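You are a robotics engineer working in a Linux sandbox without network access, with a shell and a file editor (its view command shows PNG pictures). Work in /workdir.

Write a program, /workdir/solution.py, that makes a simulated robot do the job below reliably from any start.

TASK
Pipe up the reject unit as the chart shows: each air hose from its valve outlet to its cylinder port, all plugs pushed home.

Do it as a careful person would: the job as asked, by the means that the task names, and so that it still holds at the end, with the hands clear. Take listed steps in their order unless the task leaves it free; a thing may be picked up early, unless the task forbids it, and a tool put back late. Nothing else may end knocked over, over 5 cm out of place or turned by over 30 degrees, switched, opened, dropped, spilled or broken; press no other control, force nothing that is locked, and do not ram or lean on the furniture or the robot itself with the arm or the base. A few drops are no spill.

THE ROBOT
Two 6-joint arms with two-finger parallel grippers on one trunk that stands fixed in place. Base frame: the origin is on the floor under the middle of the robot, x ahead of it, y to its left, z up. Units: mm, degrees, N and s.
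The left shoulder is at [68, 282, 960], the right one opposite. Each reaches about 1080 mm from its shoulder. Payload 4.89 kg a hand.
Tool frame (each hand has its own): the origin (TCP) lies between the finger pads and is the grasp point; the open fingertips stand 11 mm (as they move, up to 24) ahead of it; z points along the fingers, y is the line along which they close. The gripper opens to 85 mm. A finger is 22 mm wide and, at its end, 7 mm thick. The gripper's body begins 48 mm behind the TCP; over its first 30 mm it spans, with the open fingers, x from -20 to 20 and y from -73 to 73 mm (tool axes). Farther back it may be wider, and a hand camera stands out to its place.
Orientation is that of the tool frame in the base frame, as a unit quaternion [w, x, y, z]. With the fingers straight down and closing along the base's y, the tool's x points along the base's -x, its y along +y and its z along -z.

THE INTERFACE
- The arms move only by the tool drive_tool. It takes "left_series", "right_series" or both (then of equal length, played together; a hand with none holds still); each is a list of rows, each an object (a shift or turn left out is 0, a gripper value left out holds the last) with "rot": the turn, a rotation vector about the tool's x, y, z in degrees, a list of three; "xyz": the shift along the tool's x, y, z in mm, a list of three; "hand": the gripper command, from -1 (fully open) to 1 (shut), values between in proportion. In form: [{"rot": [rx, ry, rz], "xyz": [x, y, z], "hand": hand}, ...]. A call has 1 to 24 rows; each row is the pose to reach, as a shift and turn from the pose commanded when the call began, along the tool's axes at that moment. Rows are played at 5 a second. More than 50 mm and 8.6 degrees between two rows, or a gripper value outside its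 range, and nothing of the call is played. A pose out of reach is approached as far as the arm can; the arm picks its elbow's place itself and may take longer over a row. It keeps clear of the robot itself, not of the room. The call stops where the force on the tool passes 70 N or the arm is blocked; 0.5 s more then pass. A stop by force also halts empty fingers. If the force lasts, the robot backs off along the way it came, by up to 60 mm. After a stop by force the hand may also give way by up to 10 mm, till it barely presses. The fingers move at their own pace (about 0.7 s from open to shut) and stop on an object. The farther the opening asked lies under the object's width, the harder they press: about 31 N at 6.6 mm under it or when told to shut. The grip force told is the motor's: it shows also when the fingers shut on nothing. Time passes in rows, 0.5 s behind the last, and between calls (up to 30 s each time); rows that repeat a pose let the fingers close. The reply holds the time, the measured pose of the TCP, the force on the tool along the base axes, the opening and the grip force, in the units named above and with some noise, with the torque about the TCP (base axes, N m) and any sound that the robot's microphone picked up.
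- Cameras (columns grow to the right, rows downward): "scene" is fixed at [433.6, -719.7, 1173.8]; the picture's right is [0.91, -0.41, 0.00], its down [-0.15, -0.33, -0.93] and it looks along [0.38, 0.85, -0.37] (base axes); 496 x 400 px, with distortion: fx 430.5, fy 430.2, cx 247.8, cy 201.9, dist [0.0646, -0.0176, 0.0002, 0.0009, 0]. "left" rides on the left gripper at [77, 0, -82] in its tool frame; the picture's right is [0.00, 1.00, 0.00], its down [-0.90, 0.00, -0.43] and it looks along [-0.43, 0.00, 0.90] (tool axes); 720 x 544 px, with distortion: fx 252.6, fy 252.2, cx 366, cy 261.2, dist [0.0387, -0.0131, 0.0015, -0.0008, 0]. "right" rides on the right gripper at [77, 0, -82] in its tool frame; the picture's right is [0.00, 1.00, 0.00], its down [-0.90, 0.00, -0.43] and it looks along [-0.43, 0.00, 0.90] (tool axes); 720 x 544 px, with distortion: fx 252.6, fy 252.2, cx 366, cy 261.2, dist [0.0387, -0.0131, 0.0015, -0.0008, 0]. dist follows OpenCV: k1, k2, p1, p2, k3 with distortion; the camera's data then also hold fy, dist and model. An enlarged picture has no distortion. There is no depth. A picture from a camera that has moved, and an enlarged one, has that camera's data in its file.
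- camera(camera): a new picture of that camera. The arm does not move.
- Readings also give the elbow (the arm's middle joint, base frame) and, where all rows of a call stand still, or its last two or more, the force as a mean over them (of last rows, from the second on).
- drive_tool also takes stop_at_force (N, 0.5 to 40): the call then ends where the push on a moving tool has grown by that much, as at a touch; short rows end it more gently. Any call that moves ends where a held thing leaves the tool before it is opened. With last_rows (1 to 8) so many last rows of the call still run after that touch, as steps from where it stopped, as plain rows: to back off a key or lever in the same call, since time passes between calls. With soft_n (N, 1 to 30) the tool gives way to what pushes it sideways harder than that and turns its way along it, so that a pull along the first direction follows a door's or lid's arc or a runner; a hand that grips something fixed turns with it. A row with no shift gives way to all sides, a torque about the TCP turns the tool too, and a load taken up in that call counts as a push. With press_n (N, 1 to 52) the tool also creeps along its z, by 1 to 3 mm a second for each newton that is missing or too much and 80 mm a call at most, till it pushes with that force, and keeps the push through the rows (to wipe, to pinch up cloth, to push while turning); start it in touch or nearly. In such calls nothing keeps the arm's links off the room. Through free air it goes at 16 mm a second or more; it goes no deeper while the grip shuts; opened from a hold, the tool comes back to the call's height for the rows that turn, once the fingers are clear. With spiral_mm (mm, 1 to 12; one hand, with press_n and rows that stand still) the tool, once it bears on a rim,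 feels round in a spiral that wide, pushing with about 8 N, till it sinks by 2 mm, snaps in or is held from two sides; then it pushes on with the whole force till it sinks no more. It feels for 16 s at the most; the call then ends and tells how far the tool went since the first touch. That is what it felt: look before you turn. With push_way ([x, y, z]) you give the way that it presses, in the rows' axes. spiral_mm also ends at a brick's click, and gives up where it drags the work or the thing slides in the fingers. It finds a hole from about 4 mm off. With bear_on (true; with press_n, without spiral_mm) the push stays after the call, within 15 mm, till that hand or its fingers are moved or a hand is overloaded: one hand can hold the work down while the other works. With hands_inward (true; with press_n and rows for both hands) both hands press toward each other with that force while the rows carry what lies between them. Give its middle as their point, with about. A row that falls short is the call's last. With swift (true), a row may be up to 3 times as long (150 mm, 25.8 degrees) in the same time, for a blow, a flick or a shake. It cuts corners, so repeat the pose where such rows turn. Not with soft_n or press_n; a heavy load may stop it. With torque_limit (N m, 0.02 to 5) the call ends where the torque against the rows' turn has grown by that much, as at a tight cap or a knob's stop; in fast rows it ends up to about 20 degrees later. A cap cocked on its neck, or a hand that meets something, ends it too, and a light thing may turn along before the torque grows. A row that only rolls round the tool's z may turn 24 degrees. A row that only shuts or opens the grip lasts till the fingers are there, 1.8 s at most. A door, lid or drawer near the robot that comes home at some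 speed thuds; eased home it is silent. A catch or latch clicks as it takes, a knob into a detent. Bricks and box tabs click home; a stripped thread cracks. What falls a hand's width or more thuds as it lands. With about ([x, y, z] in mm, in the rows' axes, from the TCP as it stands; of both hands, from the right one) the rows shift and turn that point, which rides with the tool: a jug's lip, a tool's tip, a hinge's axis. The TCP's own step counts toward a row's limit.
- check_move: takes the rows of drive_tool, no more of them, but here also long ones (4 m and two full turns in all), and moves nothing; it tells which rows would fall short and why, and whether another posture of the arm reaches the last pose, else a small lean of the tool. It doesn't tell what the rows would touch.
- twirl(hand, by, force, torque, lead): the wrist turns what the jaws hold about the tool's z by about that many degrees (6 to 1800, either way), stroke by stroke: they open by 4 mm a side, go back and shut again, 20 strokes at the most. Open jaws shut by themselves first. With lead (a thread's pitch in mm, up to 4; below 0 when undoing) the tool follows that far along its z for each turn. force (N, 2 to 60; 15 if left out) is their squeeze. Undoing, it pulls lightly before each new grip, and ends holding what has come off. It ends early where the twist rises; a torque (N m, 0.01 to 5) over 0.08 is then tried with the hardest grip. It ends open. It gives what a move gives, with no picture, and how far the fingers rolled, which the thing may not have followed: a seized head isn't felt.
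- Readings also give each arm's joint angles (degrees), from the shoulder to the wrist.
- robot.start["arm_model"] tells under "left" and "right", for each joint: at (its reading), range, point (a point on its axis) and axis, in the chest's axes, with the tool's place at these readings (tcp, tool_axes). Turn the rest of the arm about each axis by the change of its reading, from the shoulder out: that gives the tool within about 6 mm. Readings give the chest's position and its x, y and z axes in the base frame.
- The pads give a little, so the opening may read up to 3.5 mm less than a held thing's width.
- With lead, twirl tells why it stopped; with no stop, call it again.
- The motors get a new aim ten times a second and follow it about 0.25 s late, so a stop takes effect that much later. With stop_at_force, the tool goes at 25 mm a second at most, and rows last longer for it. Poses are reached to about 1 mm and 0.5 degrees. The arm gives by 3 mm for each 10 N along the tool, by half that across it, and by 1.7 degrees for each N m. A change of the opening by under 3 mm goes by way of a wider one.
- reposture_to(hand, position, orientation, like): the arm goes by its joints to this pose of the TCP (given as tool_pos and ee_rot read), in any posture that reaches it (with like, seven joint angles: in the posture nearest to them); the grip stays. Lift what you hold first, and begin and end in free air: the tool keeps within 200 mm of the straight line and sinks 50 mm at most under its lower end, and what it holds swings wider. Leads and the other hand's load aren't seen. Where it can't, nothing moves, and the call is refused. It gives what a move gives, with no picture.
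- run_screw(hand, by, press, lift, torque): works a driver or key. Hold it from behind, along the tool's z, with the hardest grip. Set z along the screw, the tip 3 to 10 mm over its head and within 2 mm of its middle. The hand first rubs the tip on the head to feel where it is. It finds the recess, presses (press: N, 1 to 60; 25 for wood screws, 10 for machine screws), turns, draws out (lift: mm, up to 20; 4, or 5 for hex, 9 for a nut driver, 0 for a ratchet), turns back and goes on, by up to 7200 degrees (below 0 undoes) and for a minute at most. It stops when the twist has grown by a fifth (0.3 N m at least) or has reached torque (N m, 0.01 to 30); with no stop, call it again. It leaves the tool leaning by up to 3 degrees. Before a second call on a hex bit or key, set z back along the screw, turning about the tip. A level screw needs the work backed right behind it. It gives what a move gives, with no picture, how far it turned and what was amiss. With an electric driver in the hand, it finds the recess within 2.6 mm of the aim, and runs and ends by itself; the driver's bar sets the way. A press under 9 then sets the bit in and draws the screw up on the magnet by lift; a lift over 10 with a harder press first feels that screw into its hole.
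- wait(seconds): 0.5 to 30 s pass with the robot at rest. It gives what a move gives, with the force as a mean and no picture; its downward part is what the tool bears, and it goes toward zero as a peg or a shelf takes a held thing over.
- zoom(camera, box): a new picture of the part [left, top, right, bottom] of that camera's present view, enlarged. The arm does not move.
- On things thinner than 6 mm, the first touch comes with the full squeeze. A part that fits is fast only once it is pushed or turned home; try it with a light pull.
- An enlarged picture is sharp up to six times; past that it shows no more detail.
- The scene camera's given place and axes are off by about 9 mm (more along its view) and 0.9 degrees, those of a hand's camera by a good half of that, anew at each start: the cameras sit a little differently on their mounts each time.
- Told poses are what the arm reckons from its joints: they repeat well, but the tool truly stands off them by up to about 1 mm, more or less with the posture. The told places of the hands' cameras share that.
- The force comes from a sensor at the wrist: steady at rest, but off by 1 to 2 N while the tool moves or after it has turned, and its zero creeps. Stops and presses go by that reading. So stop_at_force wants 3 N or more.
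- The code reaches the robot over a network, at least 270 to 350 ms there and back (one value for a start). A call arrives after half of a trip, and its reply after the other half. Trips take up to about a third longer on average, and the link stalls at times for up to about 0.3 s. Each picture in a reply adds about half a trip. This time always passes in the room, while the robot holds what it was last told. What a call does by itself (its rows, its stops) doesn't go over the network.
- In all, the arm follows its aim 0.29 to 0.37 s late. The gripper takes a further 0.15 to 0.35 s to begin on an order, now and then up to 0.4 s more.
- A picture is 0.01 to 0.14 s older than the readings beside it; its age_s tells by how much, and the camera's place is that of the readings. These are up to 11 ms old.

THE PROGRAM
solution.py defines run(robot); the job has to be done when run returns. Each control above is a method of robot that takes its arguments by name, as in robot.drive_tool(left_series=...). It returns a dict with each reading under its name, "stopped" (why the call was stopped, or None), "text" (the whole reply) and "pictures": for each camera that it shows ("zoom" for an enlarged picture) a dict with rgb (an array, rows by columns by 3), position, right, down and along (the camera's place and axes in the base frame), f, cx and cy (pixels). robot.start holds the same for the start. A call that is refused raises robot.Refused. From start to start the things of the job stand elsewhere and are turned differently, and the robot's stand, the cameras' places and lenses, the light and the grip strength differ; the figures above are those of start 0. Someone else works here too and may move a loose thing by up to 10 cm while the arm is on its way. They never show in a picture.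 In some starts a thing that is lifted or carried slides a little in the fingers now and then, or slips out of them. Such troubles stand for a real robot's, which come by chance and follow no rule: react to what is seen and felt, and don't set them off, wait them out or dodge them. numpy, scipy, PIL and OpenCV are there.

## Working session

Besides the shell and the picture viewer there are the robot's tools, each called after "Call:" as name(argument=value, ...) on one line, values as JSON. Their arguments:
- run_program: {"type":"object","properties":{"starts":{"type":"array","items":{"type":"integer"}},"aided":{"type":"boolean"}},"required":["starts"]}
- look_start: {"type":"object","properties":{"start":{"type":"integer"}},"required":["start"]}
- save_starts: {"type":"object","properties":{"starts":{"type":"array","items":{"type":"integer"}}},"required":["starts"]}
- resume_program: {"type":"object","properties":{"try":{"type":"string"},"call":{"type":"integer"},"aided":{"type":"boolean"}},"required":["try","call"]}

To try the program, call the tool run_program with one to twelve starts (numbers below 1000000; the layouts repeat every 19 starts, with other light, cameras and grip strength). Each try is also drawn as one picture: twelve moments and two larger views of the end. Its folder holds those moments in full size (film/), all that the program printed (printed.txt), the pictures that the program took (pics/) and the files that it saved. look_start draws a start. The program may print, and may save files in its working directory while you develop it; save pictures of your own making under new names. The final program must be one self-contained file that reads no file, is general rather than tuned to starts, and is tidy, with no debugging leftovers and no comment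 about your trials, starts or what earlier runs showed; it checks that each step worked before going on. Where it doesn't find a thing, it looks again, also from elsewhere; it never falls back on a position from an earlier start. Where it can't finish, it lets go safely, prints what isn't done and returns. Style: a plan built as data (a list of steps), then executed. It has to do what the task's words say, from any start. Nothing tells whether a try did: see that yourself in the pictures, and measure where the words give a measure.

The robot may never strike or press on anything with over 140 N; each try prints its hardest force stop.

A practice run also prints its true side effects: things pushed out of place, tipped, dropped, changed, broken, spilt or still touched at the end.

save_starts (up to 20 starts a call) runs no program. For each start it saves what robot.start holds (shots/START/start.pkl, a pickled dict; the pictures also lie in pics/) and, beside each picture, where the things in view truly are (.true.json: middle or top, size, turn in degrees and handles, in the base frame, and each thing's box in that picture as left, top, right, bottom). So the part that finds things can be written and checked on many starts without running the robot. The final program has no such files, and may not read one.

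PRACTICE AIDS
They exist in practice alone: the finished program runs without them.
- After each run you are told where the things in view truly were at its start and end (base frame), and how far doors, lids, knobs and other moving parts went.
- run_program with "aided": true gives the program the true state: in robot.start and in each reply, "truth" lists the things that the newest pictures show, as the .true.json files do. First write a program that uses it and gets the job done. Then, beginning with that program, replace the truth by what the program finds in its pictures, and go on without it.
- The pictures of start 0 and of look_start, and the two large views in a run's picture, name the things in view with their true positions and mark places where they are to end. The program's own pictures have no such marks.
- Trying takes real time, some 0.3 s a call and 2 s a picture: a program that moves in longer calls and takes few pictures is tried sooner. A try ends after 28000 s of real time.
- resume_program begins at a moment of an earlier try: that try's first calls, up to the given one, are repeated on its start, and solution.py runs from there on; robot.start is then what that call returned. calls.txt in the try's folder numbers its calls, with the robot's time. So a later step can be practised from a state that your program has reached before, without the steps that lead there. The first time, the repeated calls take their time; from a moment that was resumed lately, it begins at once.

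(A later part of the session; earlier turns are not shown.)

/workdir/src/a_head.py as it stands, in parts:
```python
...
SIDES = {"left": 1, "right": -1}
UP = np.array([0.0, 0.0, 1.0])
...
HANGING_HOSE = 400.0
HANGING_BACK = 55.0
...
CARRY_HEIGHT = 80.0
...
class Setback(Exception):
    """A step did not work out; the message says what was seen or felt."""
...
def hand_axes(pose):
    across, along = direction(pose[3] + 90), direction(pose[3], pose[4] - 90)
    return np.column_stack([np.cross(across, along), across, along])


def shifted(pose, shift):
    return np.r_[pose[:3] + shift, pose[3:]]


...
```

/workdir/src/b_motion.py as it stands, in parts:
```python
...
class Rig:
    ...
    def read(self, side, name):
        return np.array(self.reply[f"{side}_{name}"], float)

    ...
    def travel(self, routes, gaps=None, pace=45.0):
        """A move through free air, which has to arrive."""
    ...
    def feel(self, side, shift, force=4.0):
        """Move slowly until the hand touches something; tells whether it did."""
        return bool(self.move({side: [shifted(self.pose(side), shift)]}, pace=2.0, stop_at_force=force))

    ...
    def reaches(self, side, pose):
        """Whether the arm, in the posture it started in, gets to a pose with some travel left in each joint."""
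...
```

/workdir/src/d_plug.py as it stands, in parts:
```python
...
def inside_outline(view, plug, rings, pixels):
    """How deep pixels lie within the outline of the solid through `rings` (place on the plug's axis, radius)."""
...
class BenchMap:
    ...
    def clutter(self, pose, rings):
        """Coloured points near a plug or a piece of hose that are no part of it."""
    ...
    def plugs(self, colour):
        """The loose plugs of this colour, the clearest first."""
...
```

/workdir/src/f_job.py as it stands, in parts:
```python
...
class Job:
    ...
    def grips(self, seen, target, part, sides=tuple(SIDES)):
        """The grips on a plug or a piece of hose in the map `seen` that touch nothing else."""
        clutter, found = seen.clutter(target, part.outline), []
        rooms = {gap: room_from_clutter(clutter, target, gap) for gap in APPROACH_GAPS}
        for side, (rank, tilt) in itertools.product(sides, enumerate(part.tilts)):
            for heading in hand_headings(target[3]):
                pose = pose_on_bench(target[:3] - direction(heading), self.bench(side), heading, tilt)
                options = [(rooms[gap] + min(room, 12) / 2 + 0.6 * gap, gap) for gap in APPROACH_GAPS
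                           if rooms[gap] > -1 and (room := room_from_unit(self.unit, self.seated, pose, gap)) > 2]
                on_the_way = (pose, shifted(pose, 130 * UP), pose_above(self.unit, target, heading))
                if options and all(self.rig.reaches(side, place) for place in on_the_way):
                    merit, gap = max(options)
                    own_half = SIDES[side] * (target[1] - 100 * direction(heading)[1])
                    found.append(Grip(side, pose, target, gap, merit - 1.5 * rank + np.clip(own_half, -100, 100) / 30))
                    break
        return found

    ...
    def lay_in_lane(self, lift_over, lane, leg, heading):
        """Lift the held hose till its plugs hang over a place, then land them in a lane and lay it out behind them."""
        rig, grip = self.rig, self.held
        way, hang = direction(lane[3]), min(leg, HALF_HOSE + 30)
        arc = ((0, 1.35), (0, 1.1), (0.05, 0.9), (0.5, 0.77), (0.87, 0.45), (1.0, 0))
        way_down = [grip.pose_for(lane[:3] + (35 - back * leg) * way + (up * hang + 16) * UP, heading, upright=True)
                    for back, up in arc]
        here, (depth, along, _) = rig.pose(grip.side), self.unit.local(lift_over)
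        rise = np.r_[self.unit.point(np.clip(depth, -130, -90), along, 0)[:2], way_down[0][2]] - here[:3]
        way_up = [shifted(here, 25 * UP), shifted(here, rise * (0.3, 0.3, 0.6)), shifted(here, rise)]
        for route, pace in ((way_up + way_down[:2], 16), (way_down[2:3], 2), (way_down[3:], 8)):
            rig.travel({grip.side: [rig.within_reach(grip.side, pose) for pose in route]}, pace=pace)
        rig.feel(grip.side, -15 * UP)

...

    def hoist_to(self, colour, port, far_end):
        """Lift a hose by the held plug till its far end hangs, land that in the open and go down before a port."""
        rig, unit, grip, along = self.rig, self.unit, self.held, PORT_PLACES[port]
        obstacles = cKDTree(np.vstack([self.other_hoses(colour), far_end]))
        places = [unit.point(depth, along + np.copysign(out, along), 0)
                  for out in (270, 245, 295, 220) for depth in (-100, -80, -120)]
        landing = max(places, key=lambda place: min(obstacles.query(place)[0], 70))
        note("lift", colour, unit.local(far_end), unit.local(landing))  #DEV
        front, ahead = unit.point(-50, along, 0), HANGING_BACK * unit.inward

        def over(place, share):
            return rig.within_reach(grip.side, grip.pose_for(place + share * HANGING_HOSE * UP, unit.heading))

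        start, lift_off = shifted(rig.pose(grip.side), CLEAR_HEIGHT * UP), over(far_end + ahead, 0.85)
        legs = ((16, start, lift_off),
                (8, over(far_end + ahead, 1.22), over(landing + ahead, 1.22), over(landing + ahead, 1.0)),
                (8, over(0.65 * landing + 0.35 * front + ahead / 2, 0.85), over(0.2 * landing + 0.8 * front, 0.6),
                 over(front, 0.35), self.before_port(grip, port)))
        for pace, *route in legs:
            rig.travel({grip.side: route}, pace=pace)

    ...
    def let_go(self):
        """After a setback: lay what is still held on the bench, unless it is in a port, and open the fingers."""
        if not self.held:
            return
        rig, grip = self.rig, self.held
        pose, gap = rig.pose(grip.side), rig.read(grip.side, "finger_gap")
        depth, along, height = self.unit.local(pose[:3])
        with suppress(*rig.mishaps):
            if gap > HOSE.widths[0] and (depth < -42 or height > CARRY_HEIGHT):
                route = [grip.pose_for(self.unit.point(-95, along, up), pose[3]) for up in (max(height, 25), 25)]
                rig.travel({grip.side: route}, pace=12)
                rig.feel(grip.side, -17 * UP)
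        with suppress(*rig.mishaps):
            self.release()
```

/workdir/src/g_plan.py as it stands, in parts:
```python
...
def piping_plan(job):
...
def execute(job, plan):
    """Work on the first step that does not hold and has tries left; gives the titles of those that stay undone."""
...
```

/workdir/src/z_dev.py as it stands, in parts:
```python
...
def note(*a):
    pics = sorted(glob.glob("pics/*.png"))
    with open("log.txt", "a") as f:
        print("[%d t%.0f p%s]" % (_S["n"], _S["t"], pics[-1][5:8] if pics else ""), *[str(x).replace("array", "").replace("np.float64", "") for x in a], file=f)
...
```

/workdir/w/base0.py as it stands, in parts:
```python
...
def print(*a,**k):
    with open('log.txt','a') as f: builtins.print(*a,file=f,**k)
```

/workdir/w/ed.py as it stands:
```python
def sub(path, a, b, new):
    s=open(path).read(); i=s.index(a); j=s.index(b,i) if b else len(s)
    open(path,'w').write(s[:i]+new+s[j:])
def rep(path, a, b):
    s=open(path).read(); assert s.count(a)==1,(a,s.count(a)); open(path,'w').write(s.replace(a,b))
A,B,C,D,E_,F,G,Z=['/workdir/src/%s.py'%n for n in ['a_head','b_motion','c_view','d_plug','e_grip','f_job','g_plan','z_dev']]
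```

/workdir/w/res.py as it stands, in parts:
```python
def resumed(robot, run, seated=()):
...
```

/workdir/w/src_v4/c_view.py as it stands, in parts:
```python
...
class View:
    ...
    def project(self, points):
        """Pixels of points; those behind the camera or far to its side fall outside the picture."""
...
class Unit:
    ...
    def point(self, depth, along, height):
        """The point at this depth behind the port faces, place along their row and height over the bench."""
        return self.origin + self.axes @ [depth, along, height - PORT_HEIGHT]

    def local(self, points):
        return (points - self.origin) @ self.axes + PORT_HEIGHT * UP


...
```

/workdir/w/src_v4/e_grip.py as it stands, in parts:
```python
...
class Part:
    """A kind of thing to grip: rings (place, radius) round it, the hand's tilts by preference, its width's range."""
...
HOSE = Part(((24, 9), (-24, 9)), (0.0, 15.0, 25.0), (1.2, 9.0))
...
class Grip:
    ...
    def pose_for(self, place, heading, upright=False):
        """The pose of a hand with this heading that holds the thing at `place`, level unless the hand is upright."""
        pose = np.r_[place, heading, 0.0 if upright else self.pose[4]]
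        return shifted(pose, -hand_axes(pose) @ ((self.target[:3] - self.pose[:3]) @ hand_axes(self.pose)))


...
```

```bash
cd /workdir; cat src/d_*.py src/e_*.py; cat w/ed.py w/res.py w/build.py; cat w/sum.py
```

```text
# ---------------------------------------------------------------- plugs and hoses

def plug_axes(plug):
    along, across = direction(plug[3], plug[4]), direction(plug[3] + 90)
    return np.column_stack([along, across, np.cross(along, across)])


def seated_plug(unit, port):
    return np.r_[unit.ports[port] - BARREL * unit.inward, unit.heading, 0.0]


def inside_outline(view, plug, rings, pixels):
    """How deep pixels lie within the outline of the solid through `rings` (place on the plug's axis, radius)."""
    angles = np.linspace(0, 2 * np.pi, 16, endpoint=False)
    own = np.vstack([np.column_stack([np.full(16, place), radius * np.cos(angles), radius * np.sin(angles)])
                     for place, radius in rings])
    corners = view.project(plug[:3] + own @ plug_axes(plug).T)
    corners = corners[cv2.convexHull(corners.astype(np.float32), returnPoints=False).ravel()]
    edges = np.roll(corners, -1, axis=0) - corners
    normals = edges[:, ::-1] * (-1, 1) / (np.linalg.norm(edges, axis=1, keepdims=True) + 1e-9)
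    depth = (pixels @ normals.T - np.sum(corners * normals, axis=1)).min(axis=1)
    return depth if len(corners) > 2 else depth - 1e3


def fit_plug(views, colour, guess, slack, fixtures):
    """Fit a plug's outline to the views. Gives its pose, how well its barrel is filled and the misfit.

    `slack` tells how far the pose may differ from the guess: along, across, up, in heading and in pitch.
    `fixtures` are known solids (pose, rings) whose pixels tell nothing.
    """
    barrel = ((BARREL, PLUG_RADIUS), (-BARREL, PLUG_RADIUS))
    tail = ((-BARREL, 4.0), (-PLUG_END, 2.8), (-PLUG_END - 10, HOSE_RADIUS))
    patches = []
    for view in views:
        if not view.covers(guess[:3], margin=12):
            continue
        scale = view.focal[0] / ((guess[:3] - view.place) @ view.axes[:, 2])
        span = np.arange(-45 * scale, 45 * scale, max(1.0, 0.6 * scale))
        pixels = np.round(np.stack(np.meshgrid(span, span), -1).reshape(-1, 2) + view.project(guess[:3]))
        pixels = pixels[np.all((pixels >= 0) & (pixels < view.size), axis=1)]
        pixels = pixels[inside_outline(view, guess, ((38, 16), (-38, 16)), pixels) > 0]
        for solid in fixtures:
            pixels = pixels[inside_outline(view, *solid, pixels) < -scale]
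        column, row = pixels.astype(int).T
        patches.append((view, pixels, scale, np.maximum(view.tints[colour], view.tints[BRASS])[row, column]))

    def pose(change):
        change = change * slack
        return np.r_[guess[:3] + plug_axes(guess) @ change[:3], guess[3:] + change[3:]]

    def errors(change, softness):
        plug, misses = pose(change), [change]
        for view, pixels, scale, seen in patches:
            depth = np.maximum(inside_outline(view, plug, barrel, pixels), inside_outline(view, plug, tail, pixels))
            misses.append(0.5 + 0.5 * np.tanh(depth / (softness * scale)) - seen)
        return np.concatenate(misses)

    found = np.zeros(5)
    for softness in (2.0, 0.6):
        result = least_squares(errors, found, args=(softness,), ftol=1e-4, max_nfev=25)
        found = result.x
    inner = [seen[inside_outline(view, pose(found), barrel, pixels) > 0.5 * scale]
             for view, pixels, scale, seen in patches]
    fills = [seen.mean() for seen in inner if len(seen) > 40]
    return pose(found), float(np.mean(fills)) if fills else 0.0, result.cost


class BenchMap:
    """What some views show of the bench in front of the unit, as seen from straight above."""

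    def __init__(self, views, unit, taken_ports):
        self.views, self.unit = views, unit
        self.grid = plane_grid(unit.point(0, 0, PLUG_RADIUS), unit.leftward, unit.inward,
                               np.arange(-650.0, 651.0), np.arange(-300.0, 110.0))
        self.fixtures = [(seated_plug(unit, port), ((BARREL, PORT_RADIUS), (BARREL + PORT_LENGTH, PORT_RADIUS)))
                         for port in range(len(PORT_PLACES))]
        self.fixtures += [(seated_plug(unit, port), ((BARREL, PLUG_RADIUS), (-BARREL, PLUG_RADIUS), (-PLUG_END, 3)))
                          for port in taken_ports]
        depth, along, _ = np.moveaxis(unit.local(self.grid), -1, 0)
        open_bench = np.where(np.abs(along) < UNIT_HALF_LENGTH, depth < 6, (depth > BENCH_EDGE) | (np.abs(along) < 470))
        self.masks = [{colour: self.mask(view, colour) & open_bench for colour in HUES} for view in views]

    def mask(self, view, colour):
        """Where a view shows a colour strongly, or as a faint line."""
        strength = view.sample(view.strength * view.bands[colour], self.grid)
        line = cv2.morphologyEx(strength, cv2.MORPH_TOPHAT, np.ones((15, 15))) > 0.13
        return (strength > 0.27) | (line & (strength > 0.65 * cv2.dilate(strength, np.ones((9, 9)))))

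    def hose(self, colour):
        """Points of the bench that a hose covers; specks, such as the brass of other plugs, are left out."""
        covered = np.any([masks[colour] for masks in self.masks], axis=0)
        joined = blobs(cv2.dilate(covered.astype(np.uint8), np.ones((9, 9))), 0)
        parts = [part[covered[part[:, 1], part[:, 0]]] for part in joined if np.hypot(*np.ptp(part, axis=0)) > 65]
        column, row = np.vstack([np.zeros((0, 2), int), *parts]).T
        return self.grid[row, column]

    def clutter(self, pose, rings):
        """Coloured points near a plug or a piece of hose that are no part of it."""
        found = []
        for view, masks in zip(self.views, self.masks):
            points = self.grid[np.any(list(masks.values()), axis=0)]
            points = points[np.linalg.norm(points - pose[:3], axis=1) < 60]
            found.append(points[inside_outline(view, pose, rings, view.project(points)) < 0])
        return np.vstack(found)

    def plugs(self, colour):
        """The loose plugs of this colour, the clearest first."""
        found, tried = [], []
        disc = cv2.getStructuringElement(cv2.MORPH_ELLIPSE, (9, 9))
        for masks in self.masks:
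            for blob in blobs(cv2.morphologyEx(masks[colour].astype(np.uint8), cv2.MORPH_OPEN, disc), 110):
                points = self.grid[blob[:, 1], blob[:, 0]]
                middle, axis = points.mean(axis=0), long_axis(points[:, :2])
                if any(np.linalg.norm(middle - place) < 10 for place in tried):
                    continue
                plug, fill = self.fit(colour, np.r_[middle, heading_of(axis), 0.0])
                if fill > 0.7 and self.share(plug, colour) > 0.5:
                    if all(np.linalg.norm(plug[:3] - place) > 12 for place in tried):
                        found.append((fill, plug))
                    tried.append(plug[:3])
        return [plug for _, plug in sorted(found, key=lambda item: -item[0])]

    def fit(self, colour, guess):
        """The best fit of a plug that lies at about this place, whichever way it points."""
        slack = np.array([10, 10, 0.1, 30, 0.1])
        fits = [fit_plug(self.views, colour, guess + [0, 0, 0, swing, 0], slack, self.fixtures)
                for swing in (0, 180, 90, -90)]
        plug, fill, _ = min(fits, key=lambda fit: fit[2])
        plug[3] = wrap(plug[3])
        return plug, fill

    def share(self, plug, colour):
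        """How much of a plug's sleeve shows this colour."""
        sleeve = plug[:3] + np.linspace(-8, 3, 12)[:, None] * direction(plug[3])
        return max(view.sample(view.tints[colour], sleeve + 3 * UP).mean() for view in self.views)

    def shortfall(self, colour, port):
        """How far a plug of this colour stands out of a port, measured from the port's foot; None if there is none."""
        home = seated_plug(self.unit, port)
        plug, fill, _ = fit_plug(self.views, colour, home, np.array([6, 1, 0.01, 2, 0.01]), self.fixtures)
        depth, along, _ = self.unit.local(plug[:3])
        if fill < 0.7 or self.share(plug, colour) < 0.5 or abs(along - PORT_PLACES[port]) > 4:
            return None
        ridge = np.array([self.unit.point(PORT_LENGTH + step, PORT_PLACES[port], PORT_HEIGHT + PORT_RADIUS - 1)
                          for step in np.linspace(-4, 4, 81)])
        foot = 8 * np.mean([view.sample(view.vivid, ridge) for view in self.views]) - 4
        return foot - BARREL - depth

    def stretches(self, colour):
        """Short pieces of a hose, each posed like a plug, once for either way along it."""
        points = self.hose(colour)
        tree, found = cKDTree(points), []
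        for point in points[np.unique(np.round(points[:, :2] / 10), axis=0, return_index=True)[1]]:
            near = points[tree.query_ball_point(point, 12)]
            if len(near) > 50:
                middle, axis = near.mean(axis=0), long_axis(near[:, :2])
                if np.std((near - middle)[:, :2] @ (-axis[1], axis[0])) < 2.2:
                    found += [np.r_[middle, heading_of(way), 0.0] for way in (axis, -axis)]
        return found


# ---------------------------------------------------------------- grips

@dataclass(frozen=True)
class Part:
    """A kind of thing to grip: rings (place, radius) round it, the hand's tilts by preference, its width's range."""
    outline: tuple
    tilts: tuple
    widths: tuple


PLUG = Part(((18, 9.5), (-17, 9.5), (-42, 7)), (25.0, 35.0, 15.0, 0.0), (11.0, 15.5))
HOSE = Part(((24, 9), (-24, 9)), (0.0, 15.0, 25.0), (1.2, 9.0))


@dataclass
class Grip:
    """A hand's pose round a plug or a piece of hose; once the fingers are shut, how the hand holds it."""
    side: str
    pose: np.ndarray
    target: np.ndarray
    gap: float
    merit: float

    def pose_for(self, place, heading, upright=False):
        """The pose of a hand with this heading that holds the thing at `place`, level unless the hand is upright."""
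        pose = np.r_[place, heading, 0.0 if upright else self.pose[4]]
        return shifted(pose, -hand_axes(pose) @ ((self.target[:3] - self.pose[:3]) @ hand_axes(self.pose)))


def pose_on_bench(place, bench, heading, tilt):
    """The hand's pose with the fingertips on either side of `place` and just touching the bench."""
    pose = np.r_[place[:2], bench + FINGER_HALF_WIDTH * np.sin(np.radians(tilt)), heading, tilt]
    return shifted(pose, -FINGERTIP * hand_axes(pose)[:, 2])


def hand_shell(gap):
    """Points on the outside of the fingers, their links, the gripper's body and the camera, in tool axes."""
    half = gap / 2
    levels = (-150, -85, -66, -33, -22, -16, -6, 19, FINGERTIP)
    outer_links = ((45, 38, 12, 11, 11, 11, 11, 11, 11),
                   (45, 66, 66, half + 32, half + 32, half + 23, half + 17, half + 14, half + 8))
    inner_links = ((45, 38, 20, 20, 20, 16, 11, 11, 11), (45, 38, 38) + (half + 14,) * 5 + (half + 8,))
    run = np.linspace(-1, 1, 15)
    rim = np.array([(a, b) for a in (-1, 1) for b in run] + [(a, b) for a in run[::3] for b in (-1, 1)])
    shell = [np.column_stack([rim * (np.interp(z, levels, xs), np.interp(z, levels, ys)), np.full(len(rim), z)])
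             for z in np.arange(FINGERTIP, -150, -5.0) for xs, ys in (outer_links, inner_links)]
    camera = CAMERA_ON_HAND + (5, 0, -10) + np.array(list(itertools.product((-1, -0.5, 0, 0.5, 1), repeat=3))) * 26
    return np.vstack([*shell, camera])


SHELLS = {gap: hand_shell(gap) for gap in APPROACH_GAPS}


def room_from_unit(unit, taken_ports, pose, gap):
    """How far a hand that comes straight down to this pose stays from the unit and the plugs in it."""
    boxes = [((PORT_LENGTH, -UNIT_HALF_LENGTH, -50), (90, UNIT_HALF_LENGTH, 88)),
             ((PORT_LENGTH + 4, -255, -50), (90, 255, 115)),
             ((4, -UNIT_HALF_LENGTH, -50), (90, UNIT_HALF_LENGTH, 12)), ((110, -330, -50), (400, 330, 280))]
    for port, along in enumerate(PORT_PLACES):
        front = -45 if port in taken_ports else 0
        boxes.append(((front, along - PORT_RADIUS, -50), (20, along + PORT_RADIUS, PORT_HEIGHT + PORT_RADIUS)))
    points = unit.local(pose[:3] + SHELLS[gap] @ hand_axes(pose).T)
    return min(np.linalg.norm(points - np.clip(points, low, high), axis=1).min() for low, high in boxes)


def room_from_clutter(clutter, target, gap):
    """How far the fingertips and the space between them stay from these points; below zero, how many are in."""
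    offsets = np.abs((clutter - target[:3]) @ plug_axes(target))[:, :2]
    distances = np.linalg.norm(np.maximum(offsets - (FINGER_HALF_WIDTH + 1, gap / 2 + 7), 0), axis=1)
    return min(distances.min(initial=10.0), 10.0) - np.sum(distances == 0) / 5


def pose_above(unit, target, heading):
    """The hand's pose from which its camera looks straight down on a thing on the bench."""
    return pose_for_camera(np.r_[target[:2], unit.bench + 235], heading, 10.0)


def hand_headings(heading):
    """The ways for the wrist to get to a heading, the shorter first."""
    heading = wrap(heading)
    return [heading, heading - np.copysign(360, heading)] if abs(heading) > 130 else [heading]

def sub(path, a, b, new):
    s=open(path).read(); i=s.index(a); j=s.index(b,i) if b else len(s)
    open(path,'w').write(s[:i]+new+s[j:])
def rep(path, a, b):
    s=open(path).read(); assert s.count(a)==1,(a,s.count(a)); open(path,'w').write(s.replace(a,b))
A,B,C,D,E_,F,G,Z=['/workdir/src/%s.py'%n for n in ['a_head','b_motion','c_view','d_plug','e_grip','f_job','g_plan','z_dev']]

def resumed(robot, run, seated=()):
    import re, pickle
    l=[l for l in open(f'/workdir/runs/{run}/log.txt').read().splitlines() if '] unit' in l][-1]
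    n=[float(x) for x in re.findall(r'-?\d+\.\d*(?:e-?\d+)?',l.split('unit')[1])]
    now = robot.start
    robot.start = dict(pickle.load(open('/workdir/shots/%d/start.pkl' % (int(run.split('start')[1]) % 19), 'rb')), **({"truth": []} if "truth" in now else {}))
    job = Job(robot); job.rig.reply = now
    job.unit = Unit(n[:3], n[3]); job.rig.mounts = {'left': np.array(n[4:10]), 'right': np.array(n[10:16])}
    job.chart = {'red': (2, 0), 'yellow': (3, 6), 'blue': (4, 1), 'green': (5, 7)}; job.seated = dict.fromkeys(seated, 0.3); job.allowed = dict.fromkeys(seated, 1.3); job.measured = True
    return job
def holding(job, side):
    pose = job.rig.pose(side)
    ideal = pose_on_bench(np.zeros(3), 0.8, pose[3], pose[4])
    job.held = Grip(side, pose, np.r_[pose[:3] - ideal[:3] + direction(pose[3]) + 7 * UP, pose[3], 0], 28, 0)
    return job.held
import sys,re
s=''.join(open(f'/workdir/src/{n}.py').read() for n in ['a_head','c_view','d_plug','b_motion','e_grip','f_job','g_plan'])
if sys.argv[1:2]==['final']:
    s=''.join(l for l in s.splitlines(True) if '#DEV' not in l).replace('#FINAL ','')
else:
    s+=open('/workdir/src/z_dev.py').read()
    for extra in sys.argv[1:]: s+=open(extra).read()
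open('/workdir/solution.py','w').write(s)
compile(s,'solution.py','exec')
# usage: sum.py RUN -> digest of the logs
import sys,glob,re
for d in sorted(glob.glob('/workdir/runs/%s_start*'%sys.argv[1]),key=lambda d:int(d.split('start')[1])):
    L=open(d+'/log.txt').read().splitlines()
    print('==',d.split('/')[-1],'stows',sum('] stow' in l for l in L),'picks',sum('] pick' in l for l in L),'presses',sum('] press' in l for l in L),L[-2].split('] ')[1][:60],L[-1][:45])
    n=0
    for l in L:
        if re.search(r'SETBACK|blocked|\] spiral|\] lay|\] haul',l) or ('!!' in l and not re.search(r'F1\d None',l)): n+=1; n<9 and print('  ',l[:150].replace(' hose into its','').replace('no plug of it is seen lying free','-'))
```

```bash
cd /workdir; for d in runs/031_start*; do echo == $d; grep -B2 "lift blue" $d/log.txt | grep -v touch | cut -c1-120; done; grep -v "press\|felt\|touch\|shortf" runs/031_start43/log.txt | sed -n 1,60p | cut -c1-200
```

```text
== runs/031_start38
[101 t262 p130] !! F13 None None
[104 t268 p130] lift blue [ -21.8 -180.2    7. ] [-100. -295.    0.]
== runs/031_start39
[100 t261 p131] pick right tilt 0.0 gap 28.0 merit 30.3 fill 0.98 top (-0.5 -0.2 -0.0 h1 p0/0) both (-0.4 0.0 0.0 h0 p3/
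[104 t269 p131] lift blue [-28.1 -38.5   7.1] [-100. -295.    0.]
--
[120 t312 p154] pick right tilt 25.0 gap 20.0 merit 22.4 fill 0.97 top (0.2 0.3 0.0 h0 p-0/0) both (0.3 0.4 -0.6 h-0 p5/
[124 t320 p154] lift blue [-96.4 -42.7   6.7] [-100. -295.    0.]
== runs/031_start40
[100 t264 p130] pick right tilt 25.0 gap 28.0 merit 35.7 fill 0.95 top (-1.7 0.3 -1.8 h0 p-0/0) both (-1.5 0.1 -2.4 h0 p
[104 t273 p130] lift blue [-30.8 -52.2   7. ] [-100. -295.    0.]
== runs/031_start42
[100 t262 p132] pick right tilt 25.0 gap 28.0 merit 36.1 fill 0.96 top (-0.7 0.2 -0.2 h-0 p-0/0) both (-0.7 0.3 -0.3 h-0
[104 t271 p132] lift blue [ -46.6 -117.     7. ] [-100. -295.    0.]
== runs/031_start43
[101 t273 p132] !! F11 None None
[104 t280 p132] lift blue [-145.4  -39.     7.1] [-100. -295.    0.]
== runs/031_start45
[101 t264 p130] !! F23 None None
[104 t270 p130] lift blue [-158.9  -86.5    7. ] [-100. -295.    0.]
== runs/031_start47
[100 t254 p130] pick right tilt 25.0 gap 28.0 merit 36.1 fill 0.96 top (0.1 -0.6 0.0 h-1 p-0/0) both (0.2 -0.6 -0.3 h-0 
[104 t263 p130] lift blue [-73.6 -59.8   7. ] [-100. -295.    0.]
== runs/031_start49
[101 t264 p130] !! F11 None None
[104 t271 p130] lift blue [ -81.7 -101.6    7. ] [-100. -295.    0.]
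== runs/031_start51
[101 t263 p129] !! F12 None None
[104 t269 p129] lift blue [-73.8 -64.1   7. ] [-100. -295.    0.]
== runs/031_start53
[101 t272 p130] !! F10 None None
[104 t278 p130] lift blue [-112.3  -71.8    7. ] [-100. -295.    0.]
[12 t16 p014] unit [ 813.2 -100.4  788.5] -0.11983710210254003 {'left': ([-6.2, -0.8,  5.8, -0.5, -0.7, -0.4]), 'right': ([-1.6,  0.9, -6.9,  0.1, -0.2, -0.2])} {'left': 19, 'right': 16}
[18 t24 p022] likeness [1.  0.9 1.  1. ] [0.3 0.4 0.3 0.2]
[18 t24 p022] likeness [1.  1.  1.  0.9] [0.6 0.7 0.6 0.6]
[18 t24 p022] chart {'red': (2, 0), 'yellow': (3, 6), 'blue': (4, 1), 'green': (5, 7)}
[21 t29 p026] room ['T(-190 73 7 h-105 t90) (-149 59 7 h-108 t90)', 'T(-143 127 7 h-94 t90) (-104 120 7 h-98 t90)', 'T(-142 -174 7 h120 t90) (-86 -154 7 h111 t89)', 'T(-183 -60 7 h125 t90) (-146 -36 7
[23 t34 p029] hose green right [ -37.6 -343.4] [8.2 0. ] 28.0 31
[28 t46 p029] stow green -78 -237 [  -0. -520.] -165 200
[39 t92 p053] edge [-53.] T(44 -519 7 h-95 t90) (-23 -553 7 h-76 t90)
[45 t104 p062] room ['T(-190 73 7 h-105 t90) (-149 59 7 h-108 t90)', 'T(-143 127 7 h-94 t90) (-104 120 7 h-98 t90)', 'T(50 -526 7 h-84 t90) (-22 -554 7 h-77 t90)', 'T(-183 -60 7 h125 t90) (-146 -36 7 
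[47 t109 p064] hose yellow left [-107.5  318.9] [-14.5   0. ] 28.0 33
[52 t121 p064] stow yellow -117 195 [-115.  520.] 165 200
[63 t166 p085] edge [-176.] T(-70 539 7 h79 t90) (-150 550 7 h76 t90)
[69 t179 p094] room ['T(-189 81 7 h-109 t90) (-177 70 7 h-115 t90)', 'T(-70 540 7 h79 t90) (-150 552 7 h77 t90)', 'T(50 -526 7 h-84 t90) (-22 -554 7 h-77 t90)', 'T(-183 -60 7 h125 t90) (-146 -36 7 h12
[71 t184 p096] hose red left [-98.3 254.3] [-19.3   0. ] 28.0 30
[76 t196 p096] stow red -151 142 [  0. 520.] 165 200
[87 t242 p116] edge [] T(61 518 7 h86 t90) (-23 555 7 h75 t90)
[93 t254 p124] room ['T(63 522 7 h80 t90) (-23 556 7 h76 t90)', 'T(-70 540 7 h79 t90) (-150 552 7 h77 t90)', 'T(50 -526 7 h-84 t90) (-22 -554 7 h-77 t90)', 'T(-183 -60 7 h125 t90) (-146 -36 7 h122 t90
[96 t257 p127] survey blue [([-182.,  -62.,  125.]), ([-145.,  -39.,  122.])] T(-183 -60 7 h125 t90) (-146 -36 7 h122 t90)
[99 t271 p129] !! F11 None None
[100 t271 p132] pick right tilt 25.0 gap 28.0 merit 36.1 fill 0.96 top (0.5 0.4 0.5 h-0 p-0/0) both (0.6 0.5 -0.3 h-0 p1/0)
[101 t273 p132] !! F11 None None
[104 t280 p132] lift blue [-145.4  -39.     7.1] [-100. -295.    0.]
[123 t346 p159] survey blue [([-109., -269.,  -60.])] T(-13 -25 48 h0 t90) (-109 -269 7 h-59 t90)
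[127 t357 p163] pick right tilt 25.0 gap 28.0 merit 36.1 fill 0.96 top (-0.6 -0.8 0.5 h-0 p-0/0) both (-0.6 -0.9 -0.2 h-1 p1/0)
[144 t397 p182] survey yellow [([-150.,  549.,   77.]), ([-69., 537.,  79.])] T(-70 540 7 h79 t90) (-150 552 7 h77 t90)
[148 t409 p187] pick left tilt 25.0 gap 28.0 merit 36.1 fill 0.97 top (-0.8 -0.8 0.5 h-0 p0/0) both (-0.6 -0.8 -0.5 h-0 p6/0)
[152 t418 p187] lift yellow [-69.4 537.2   7. ] [-100.  295.    0.]
[172 t484 p214] survey yellow [([-121.,  263.,   70.])] T(-121 265 7 h-109 t90) (-13 25 48 h0 t90)
[176 t497 p218] pick left tilt 25.0 gap 28.0 merit 35.1 fill 0.98 top (-0.1 -0.8 0.5 h180 p0/0) both (0.1 -0.8 -0.2 h179 p5/0)
[180 t506 p218] lay [ -90.7 -156.1   43.3] -57.724355685422374
[188 t528 p231] survey yellow [([ -88., -149.,  -63.])] T(-87 -149 9 h114 t80) (-13 25 48 h0 t90)
[188 t528 p231] blocked no plug of it is seen lying free
[193 t548 p231] !! F2 pop None
[193 t548 p231] lift yellow [ -88.2 -149.2    7.2] [-100.  295.    0.]
[197 t559 p231] SETBACK plug the yellow hose into its cylinder port row 1 steps farther than a row can; nothing moved
[200 t563 p231] !! F2 thud, thud None
[211 t579 p256] survey yellow [] T(-272 -138 -733 h81 t90) (-407 -61 -733 h-121 t90)
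[214 t582 p259] survey yellow [] T(-272 -138 -733 h81 t90) (-407 -61 -733 h-121 t90)
[217 t587 p262] survey yellow [] T(-272 -138 -733 h81 t90) (-407 -61 -733 h-121 t90)
[217 t587 p262] blocked no plug of it is seen lying free
[217 t587 p262] SETBACK plug the yellow hose into its valve outlet the yellow hose is not in sight
[225 t598 p271] survey yellow [] T(-272 -138 -733 h81 t90) (-407 -61 -733 h-121 t90)
[228 t602 p274] survey yellow [] T(-272 -138 -733 h81 t90) (-407 -61 -733 h-121 t90)
[231 t606 p277] survey yellow [] T(-272 -138 -733 h81 t90) (-407 -61 -733 h-121 t90)
[231 t606 p277] blocked no plug of it is seen lying free
[231 t606 p277] SETBACK plug the yellow hose into its valve outlet the yellow hose is not in sight
[239 t616 p285] survey yellow [] T(-272 -138 -733 h81 t90) (-407 -61 -733 h-121 t90)
[242 t620 p288] survey yellow [] T(-272 -138 -733 h81 t90) (-407 -61 -733 h-121 t90)
[245 t624 p291] survey yellow [] T(-272 -138 -733 h81 t90) (-407 -61 -733 h-121 t90)
[245 t624 p291] blocked no plug of it is seen lying free
[245 t624 p291] SETBACK plug the yellow hose into its valve outlet the yellow hose is not in sight
[253 t635 p300] survey yellow [] T(-272 -138 -733 h81 t90) (-407 -61 -733 h-121 t90)
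[256 t638 p303] survey yellow [] T(-272 -138 -733 h81 t90) (-407 -61 -733 h-121 t90)
[259 t642 p306] survey yellow [] T(-272 -138 -733 h81 t90) (-407 -61 -733 h-121 t90)
[259 t642 p306] blocked no plug of it is seen lying free
[259 t642 p306] SETBACK plug the yellow hose into its valve outlet the yellow hose is not in sight
[267 t653 p314] survey yellow [] T(-272 -138 -733 h81 t90) (-407 -61 -733 h-121 t90)
[270 t656 p317] survey yellow [] T(-272 -138 -733 h81 t90) (-407 -61 -733 h-121 t90)
[273 t660 p320] survey yellow [] T(-272 -138 -733 h81 t90) (-407 -61 -733 h-121 t90)
[273 t660 p320] blocked no plug of it is seen lying free
```

```bash
cd /workdir; cat src/c_*.py; cat w/lib.py; ls shots | head -50
```

```text
# ---------------------------------------------------------------- pictures

def camera_axes(picture):
    return np.column_stack([picture["right"], picture["down"], picture["along"]])


class View:
    """A picture with its camera, corrected by the error of the camera's mount (shift, turn)."""

    def __init__(self, picture, side, mount):
        self.side = side
        self.told_place = np.array(picture["position"], float)
        self.told_axes = camera_axes(picture)
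        self.focal = np.array([picture["f"], picture.get("fy", picture["f"])])
        self.middle = np.array([picture["cx"], picture["cy"]])
        self.lens = np.array(picture.get("dist", np.zeros(5)), float)
        self.remount(mount)

        rgb = cv2.GaussianBlur(np.array(picture["rgb"], np.float32), (0, 0), 0.7)
        self.grey = rgb.mean(axis=2)
        self.size = np.array(self.grey.shape[::-1])
        lit = rgb[::4, ::4][self.grey[::4, ::4] >= np.median(self.grey)] + 1
        rgb /= np.median(lit / lit.mean(axis=1, keepdims=True), axis=0)
        hue, saturation, value = cv2.split(cv2.cvtColor(rgb, cv2.COLOR_RGB2HSV))
        self.strength = saturation * value / (value + 25)
        self.vivid = np.clip((self.strength - 0.19) / 0.2, 0, 1)
        self.bands = {colour: np.abs(wrap(hue - middle)) < width for colour, (middle, width) in HUES.items()}
        self.tints = {colour: self.vivid * band for colour, band in self.bands.items()}

    def remount(self, mount):
        self.place = self.told_place + self.told_axes @ mount[:3]
        self.axes = self.told_axes @ turn(mount[3:])

    def project(self, points):
        """Pixels of points; those behind the camera or far to its side fall outside the picture."""
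        local = (np.asarray(points, float) - self.place) @ self.axes
        x, y = np.moveaxis(local[..., :2] / np.maximum(local[..., 2:], 1.0), -1, 0)
        k1, k2, p1, p2, k3 = self.lens
        r2 = x * x + y * y
        radial = 1 + r2 * (k1 + r2 * (k2 + r2 * k3))
        bent = np.stack([x * radial + 2 * p1 * x * y + p2 * (r2 + 2 * x * x),
                         y * radial + 2 * p2 * x * y + p1 * (r2 + 2 * y * y)], axis=-1)
        return np.where(r2[..., None] < 3.6, bent * self.focal + self.middle, -1000.0)

    def rays(self, pixels):
        matrix = np.array([[self.focal[0], 0, self.middle[0]], [0, self.focal[1], self.middle[1]], [0, 0, 1]])
        flat = cv2.undistortPoints(np.array(pixels, float).reshape(-1, 1, 2), matrix, self.lens).reshape(-1, 2)
        return np.column_stack([flat, np.ones(len(flat))]) @ self.axes.T

    def covers(self, points, margin=3):
        pixels = self.project(points)
        return np.all((pixels > margin) & (pixels < self.size - 1 - margin), axis=-1)

    def sample(self, image, points):
        """What one of this view's images holds at a list or grid of points."""
        pixels = self.project(points).astype(np.float32)
        grid = pixels if pixels.ndim == 3 else pixels[None]
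        return cv2.remap(image, grid, None, cv2.INTER_LINEAR).reshape(pixels.shape[:-1])


def plane_grid(origin, right, down, columns, rows):
    return origin + columns[None, :, None] * right + rows[:, None, None] * down


def blobs(mask, least_area):
    """The connected parts of a mask, each as an array of (column, row)."""
    count, labels, stats, _ = cv2.connectedComponentsWithStats(mask.astype(np.uint8))
    found = []
    for label in range(1, count):
        left, top, width, height, area = stats[label]
        if area >= least_area:
            found.append(np.argwhere(labels[top:top + height, left:left + width] == label)[:, ::-1] + (left, top))
    return found


def long_axis(points):
    return np.linalg.eigh(np.cov(points.T))[1][:, -1]


# ---------------------------------------------------------------- the unit

class Unit:
    """The reject unit: origin amid its port faces; x into the ports, y along their row to the left, z up."""

    def __init__(self, origin, heading):
        self.origin, self.heading = np.array(origin, float), float(heading)
        self.inward, self.leftward = direction(heading), direction(heading + 90)
        self.axes = np.column_stack([self.inward, self.leftward, UP])
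        self.ports = self.origin + PORT_PLACES[:, None] * self.leftward
        self.bench = self.origin[2] - PORT_HEIGHT

    def point(self, depth, along, height):
        """The point at this depth behind the port faces, place along their row and height over the bench."""
        return self.origin + self.axes @ [depth, along, height - PORT_HEIGHT]

    def local(self, points):
        return (points - self.origin) @ self.axes + PORT_HEIGHT * UP


def find_unit(views):
    """The level row of eight brass blobs with the ports' spacing, roughly; None if there is none."""
    spots = [np.array([b.mean(axis=0) for b in blobs(view.tints[BRASS] > 0.5, 25)]).reshape(-1, 2) for view in views]
    seen = [(view, found) for view, found in zip(views, spots) if len(found)]
    span = PORT_PLACES[OUTLETS[0]] - PORT_PLACES[OUTLETS[-1]]
    best, best_score = None, 0.0
    for view, found in seen:
        slopes = [ray / -ray[2] for ray in view.rays(found) if ray[2] < -0.2]
        for first, last in itertools.permutations(slopes, 2):
            row = first - last
            if row[1] <= abs(row[0]):
                continue
            middle = view.place + (first + last) / 2 * span / np.linalg.norm(row)
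            unit = Unit(middle, np.degrees(np.arctan2(-row[0], row[1])))
            misses = np.array([cKDTree(there).query(other.project(unit.ports))[0]
                               * np.abs((unit.ports - other.place) @ other.axes[:, 2]) / other.focal[0]
                               for other, there in seen])
            score = np.clip(1 - misses / 25, 0, 1).sum()
            if score > best_score and np.sum(misses.min(axis=0) < 14) >= len(PORT_PLACES) - 1:
                best, best_score = Unit(middle - unit.inward * PORT_LENGTH / 2, unit.heading), score
    return best


def find_bore(view, unit, port, within):
    """The pixel of a port's bore, a colourless disc in a brass ring, near where it is expected; or None."""
    step, ring = 0.25, 8.0
    sight = view.place - unit.ports[port]
    facing = -sight @ unit.inward / np.linalg.norm(sight)
    span = np.arange(-within - ring, within + ring + step / 2, step)
    grid = plane_grid(unit.ports[port], -unit.leftward, -UP, span, span)
    if facing < 0.45 or not view.covers(grid).all():
        return None
    own = np.arange(-ring, ring + step / 2, step)
    radius = np.hypot(*np.meshgrid(own, own))
    bore, brass = radius < BORE_RADIUS, (radius >= BORE_RADIUS) & (radius < ring - 0.5)
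    pattern = (brass / brass.sum() - bore / bore.sum()).astype(np.float32)
    face = view.sample(view.strength, grid)
    _, contrast, _, (column, row) = cv2.minMaxLoc(cv2.matchTemplate(face, pattern, cv2.TM_CCORR))
    rim = face[row:row + len(own), column:column + len(own)][np.abs(radius - 6.8) < 0.5]
    if contrast < 0.15 or rim.min() < 0.25:
        return None
    return view.project(grid[row + len(own) // 2, column + len(own) // 2])


def calibrate(views, unit):
    """The unit's pose and the cameras' mounts that fit the bores in all views, and how many each hand saw."""
    spread = np.tile([3.5, 3.5, 7.0, 0.5, 0.5, 0.5], len(SIDES))
    state = np.r_[unit.origin, unit.heading, np.zeros(len(spread))]

    def unpack(values):
        mounts = dict(zip(SIDES, values[4:].reshape(-1, 6)))
        for view in views:
            view.remount(mounts[view.side])
        return Unit(values[:3], values[3]), mounts

    def errors(values):
        guess, _ = unpack(values)
        misses = [(view.project(guess.ports[port]) - pixel) / 0.5 for view, port, pixel in sights]
        return np.concatenate([*misses, values[4:] / spread])

    for within in (12, 6, 3):
        sights = [(view, port, pixel) for view in views for port in range(len(PORT_PLACES))
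                  if (pixel := find_bore(view, unit, port, within)) is not None]
        state = least_squares(errors, state, loss="soft_l1", f_scale=2.0).x
        unit, mounts = unpack(state)
    return unit, mounts, {side: sum(view.side == side for view, _, _ in sights) for side in SIDES}


# ---------------------------------------------------------------- the chart

def lettering(patch):
    """The dark marks that lie wholly within a patch of label, from left to right."""
    patch = np.clip(patch, 0, 255).astype(np.uint8)
    paper = np.percentile(patch, 80)
    ink = patch < (paper + np.percentile(patch, 3)) / 2
    last = np.array(patch.shape[::-1]) - 1
    marks = [mark for mark in blobs(ink, 30)
             if mark.min() > 0 and np.all(mark.max(axis=0) < last) and np.ptp(mark[:, 1]) > 0.35 * len(patch)]
    if not marks:
        raise Setback("a label shows no lettering")
    return sorted(marks, key=lambda mark: mark[:, 0].mean())


def shape_of(marks):
    """Marks as a vector of unit length, so that a dot product tells how alike two texts are."""
    points = np.vstack(marks)
    points = points - points.min(axis=0)
    bitmap = np.zeros(points.max(axis=0)[::-1] + 1, np.float32)
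    bitmap[points[:, 1], points[:, 0]] = 1
    bitmap = cv2.GaussianBlur(cv2.resize(bitmap, (64, 32), interpolation=cv2.INTER_AREA), (0, 0), 1.2).ravel()
    return (bitmap - bitmap.mean()) / (bitmap.std() * np.sqrt(bitmap.size) + 1e-9)


def read_labels(views, unit):
    """The shapes of each port's label: (number,) at an outlet, (cylinder's name, letter) at a cylinder."""
    def read(depth, along, height, half_width, half_height):
        grid = plane_grid(unit.point(depth, along, height), -unit.leftward, -UP,
                          np.arange(-half_width, half_width, 0.3), np.arange(-half_height, half_height, 0.3))
        view = views["left" if along > 0 else "right"]
        return shape_of(lettering(view.sample(view.grey, grid)))

    labels = {port: (read(PORT_LENGTH, along, 71, 9, 9.6),) for port, along in enumerate(PORT_PLACES)}
    for ports in CYLINDERS:
        name = read(38, PORT_PLACES[list(ports)].mean(), 94, 40, 11)
        labels.update({port: (name, *labels[port]) for port in ports})
    return labels


def chart_bars(view, unit):
    """The chart's coloured bars from the top down, as (colour, pixels of the left and right end)."""
    bars = []
    for colour in HUES:
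        behind = []
        for blob in blobs(view.tints[colour] > 0.5, 60):
            ray = view.rays(blob.mean(axis=0))[0]
            if unit.local(view.place + ray * (view.place[2] - unit.bench) / max(-ray[2], 0.01))[0] > 120:
                behind.append(blob)
        if not behind:
            raise Setback(f"the chart's {colour} line is not in sight")
        bar = max(behind, key=len)
        middle, axis = bar.mean(axis=0), long_axis(bar)
        ends = middle + np.percentile((bar - middle) @ axis, [0.5, 99.5])[:, None] * axis
        rays = view.rays(ends)
        rays /= np.linalg.norm(rays, axis=1, keepdims=True)
        bars.append((rays[:, 2].mean(), colour, ends[np.argsort(-rays @ unit.leftward)]))
    return [bar[1:] for bar in sorted(bars, key=lambda bar: -bar[0])]


def read_chart(view, unit, labels):
    """For each hose its (outlet, cylinder port), by matching the chart's lettering to the unit's labels."""
    length, pitch = 300.0, 85.0
    bars = chart_bars(view, unit)
    flat = np.array([(end, row * pitch) for row in range(len(bars)) for end in (0.0, length)])
    mapping = cv2.findHomography(flat, np.vstack([ends for _, ends in bars]))[0]
    if mapping is None:
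        raise Setback("the chart's lines make no table")

    def marks(row, start, end):
        grid = np.stack(np.meshgrid(np.arange(start * length, end * length),
                                    np.arange((row - 0.37) * pitch, (row + 0.37) * pitch)), -1)
        pixels = cv2.perspectiveTransform(grid, mapping).astype(np.float32)
        return lettering(cv2.remap(view.grey, pixels, None, cv2.INTER_LINEAR))

    def match(texts, ports):
        likeness = np.array([[np.mean([a @ b for a, b in zip(text, labels[port])]) for port in ports]
                             for text in texts])
        rows, columns = linear_sum_assignment(-likeness)
        note("likeness", likeness[rows, columns].round(2), np.sort(likeness, axis=1)[:, -2].round(2))  #DEV
        if likeness[rows, columns].min() < 0.55:
            raise Setback("the chart's lettering does not match the unit's labels")
        return [ports[column] for column in columns]

    numbers = [(shape_of(marks(row, -0.25, -0.03)),) for row in range(len(bars))]
    names = [marks(row, 1.03, 1.72) for row in range(len(bars))]
    if min(map(len, names)) < 2:
        raise Setback("a cylinder port on the chart is not legible")
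    names = [(shape_of(name[:-1]), shape_of(name[-1:])) for name in names]
    pairs = zip(match(numbers, OUTLETS), match(names, sum(CYLINDERS, ())))
    return {colour: pair for (colour, _), pair in zip(bars, pairs)}

import pickle,glob,time,json,os,sys
exec(''.join(open(f'/workdir/src/{n}.py').read() for n in ['a_head','c_view','d_plug','b_motion','e_grip','f_job'] if os.path.exists(f'/workdir/src/{n}.py')))
np.set_printoptions(precision=2,suppress=True,linewidth=200)
def note(*a): print(*a)
def loadpic(path):
    path=path.replace('.png','');p=json.load(open(path+'.json'));p['rgb']=cv2.imread(path+'.png')[...,::-1].copy();return p
class Fake:
    start=pickle.load(open('/workdir/shots/0/start.pkl','rb'))
import re
def offline(run, pic, seated=()):
    run=glob.glob(f'/workdir/runs/{run}')[0];L=open(run+'/log.txt').read()
    l=[l for l in L.splitlines() if '] unit' in l][-1];n=[float(x) for x in re.findall(r'-?\d+\.\d*(?:e-?\d+)?',l.split('unit')[1])]
    class F: Refused=KeyError; start=pickle.load(open('/workdir/shots/%d/start.pkl'%(int(run.split('start')[1])%19),'rb'))
    job=Job(F);job.unit=Unit(n[:3],n[3]);m=job.rig.mounts={'left':np.array(n[4:10]),'right':np.array(n[10:16])}
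    job.chart={'red': (2, 0), 'yellow': (3, 6), 'blue': (4, 1), 'green': (5, 7)};job.seated=dict.fromkeys(seated,0.3)
    Fs=sorted(glob.glob(run+'/pics/*_left.png')+glob.glob(run+'/pics/*_right.png'))
    i=[os.path.basename(f)[:3] for f in Fs].index('%03d'%pic)
    job.map=BenchMap([View(loadpic(f),k,m[k]) for k,f in (('left',Fs[i-1]),('right',Fs[i]))],job.unit,job.seated)
    return job
0
1
10
11
12
13
14
15
16
17
18
2
3
4
5
6
7
8
9
```

```bash
cd /workdir; cp -r src w/src_v5; python3 - <<'E'
exec(open('w/ed.py').read())
sub(D,'    def clutter(self','    def plugs(self','''    def clutter(self, pose, rings):
        """Coloured points near a plug or a piece of hose that are no part of it, seen by the nearest camera."""
        view, masks = min(zip(self.views, self.masks), key=lambda pair: np.linalg.norm(pair[0].place - pose[:3]))
        points = self.grid[np.any(list(masks.values()), axis=0)]
        points = points[np.linalg.norm(points - pose[:3], axis=1) < 60]
        return points[inside_outline(view, pose, rings, view.project(points)) < 0]

''')
rep(E_,'PLUG = Part(((18, 9.5), (-17, 9.5), (-42, 7))','PLUG = Part(((18, 9.5), (-17, 11), (-42, 9))')
sub(E_,'    def pose_for(self','def pose_on_bench','''    def pose_for(self, place, heading, tilt=None):
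        """The pose of a hand with this heading that holds the thing at `place`, level unless a tilt is given."""
        pose = np.r_[place, heading, self.pose[4] if tilt is None else tilt]
        return shifted(pose, -hand_axes(pose) @ ((self.target[:3] - self.pose[:3]) @ hand_axes(self.pose)))


''')
rep(F,'heading, upright=True)','heading, tilt=0.0)')
rep(F,'rooms[gap] > -1 and','rooms[gap] > -3 and')
sub(F,'        places = [unit.point(depth, along + np.copysign(out, along), 0)','        start, lift_off','''        places = [unit.point(depth, along + out * SIDES[grip.side], 0)
                  for out in (270, 245, 295, 220) for depth in (-100, -80, -120)]
        landing = max(places, key=lambda place: min(obstacles.query(place)[0], 70))
        note("lift", colour, unit.local(far_end), unit.local(landing))  #DEV
        front, ahead = unit.point(-50, along, 0), HANGING_BACK * unit.inward

        def over(place, share):
            return self.pose_aloft(place + share * HANGING_HOSE * UP, unit.heading)

''')
rep(F,'''    def hoist_to(self''','''    def pose_aloft(self, place, heading):
        """A pose that holds the thing high up at a place: tilted, or nearer the arm's own side, where reach wants it."""
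        grip = self.held
        refuge = np.r_[self.unit.point(-120, 300 * SIDES[grip.side], 0)[:2], place[2]]
        for eased, tilt in itertools.product(np.linspace(0, 1, 11), (grip.pose[4], 35.0, 50.0)):
            pose = grip.pose_for(place + eased * (refuge - place), heading, tilt)
            if self.rig.reaches(grip.side, pose):
                eased + tilt - grip.pose[4] and note("aloft", self.unit.local(place), round(eased, 1), round(tilt))  #DEV
                return pose
        raise Setback("the arm cannot lift the hose that high")

    def hoist_to(self''')
sub(F,'            if gap > HOSE.widths[0] and (depth < -42','                rig.feel(grip.side, -17','''            if gap > HOSE.widths[0] and (depth < -42 or height > CARRY_HEIGHT):
                first, last = SIDES[grip.side] * np.array([300, 40]) if height > 250 else (along, along)
                rig.travel({grip.side: [self.pose_aloft(self.unit.point(-70, first, max(height, 25)), pose[3])]}, pace=8)
                rig.travel({grip.side: [grip.pose_for(self.unit.point(-75, last, 25), pose[3])]}, pace=8)
''')
E
cat > w/x1.py <<'E'

def _run(robot):
    job = resumed(robot, '031_start43', (1,3,4)); job.room_made = True
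    print(execute(job, piping_plan(job)))
E
sed -n 180,190p runs/031_start43/calls.txt | cut -c1-150; python3 w/build.py w/res.py w/x1.py
```

```text
180 505.8 s drive_tool
181 511.6 s drive_tool
182 517.4 s drive_tool
183 520.4 s drive_tool
184 522.0 s drive_tool
185 523.8 s drive_tool
186 528.1 s drive_tool
187 528.5 s camera
188 529.1 s camera
189 537.3 s drive_tool
190 538.8 s drive_tool
```

Call:
resume_program(try="031_start43", call=185, aided=true)

```text
start 43: the program ran to its end; ended at 854 s after 120 calls; force stops 0; side effects: none; picture: runs/033_start43/film.png
truly, at the start (base frame, mm): red air hose middle [677.0, 75.0, 744.0]; red hose plug middle [623.0, -27.0, 747.0], turned 165.0 degrees; red hose plug middle [664.0, -41.0, 747.0], turned 162.0 degrees; yellow air hose middle [699.0, 137.0, 743.0]; yellow hose plug middle [670.0, 27.0, 747.0], turned 176.0 degrees; yellow hose plug middle [709.0, 20.0, 747.0], turned 172.0 degrees; blue air hose middle [711.0, -244.0, 743.0]; blue hose plug middle [630.0, -160.0, 747.0], turned 35.0 degrees; blue hose plug middle [667.0, -136.0, 747.0], turned 32.0 degrees; green air hose middle [746.0, -368.0, 744.0]; green hose plug middle [671.0, -274.0, 747.0], turned 30.0 degrees; green hose plug middle [727.0, -254.0, 747.0], turned 21.0 degrees
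truly, at the end (base frame, mm): red air hose middle [695.0, 55.0, 764.0]; red hose plug middle [800.0, -25.0, 788.0], turned -90.0 degrees; red hose plug middle [800.0, 140.0, 788.0], turned -90.0 degrees; yellow air hose middle [715.0, -167.0, 775.0]; yellow hose plug middle [799.0, -259.0, 789.0], turned 87.0 degrees; yellow hose plug middle [800.0, -75.0, 788.0], turned -90.0 degrees; blue air hose middle [713.0, -34.0, 764.0]; blue hose plug middle [800.0, -125.0, 788.0], turned -90.0 degrees; blue hose plug middle [800.0, 60.0, 788.0], turned -89.0 degrees; green air hose middle [695.0, -259.0, 777.0]; green hose plug middle [800.0, -340.0, 788.0], turned 90.0 degrees; green hose plug middle [800.0, -175.0, 789.0], turned -90.0 degrees
[]
```

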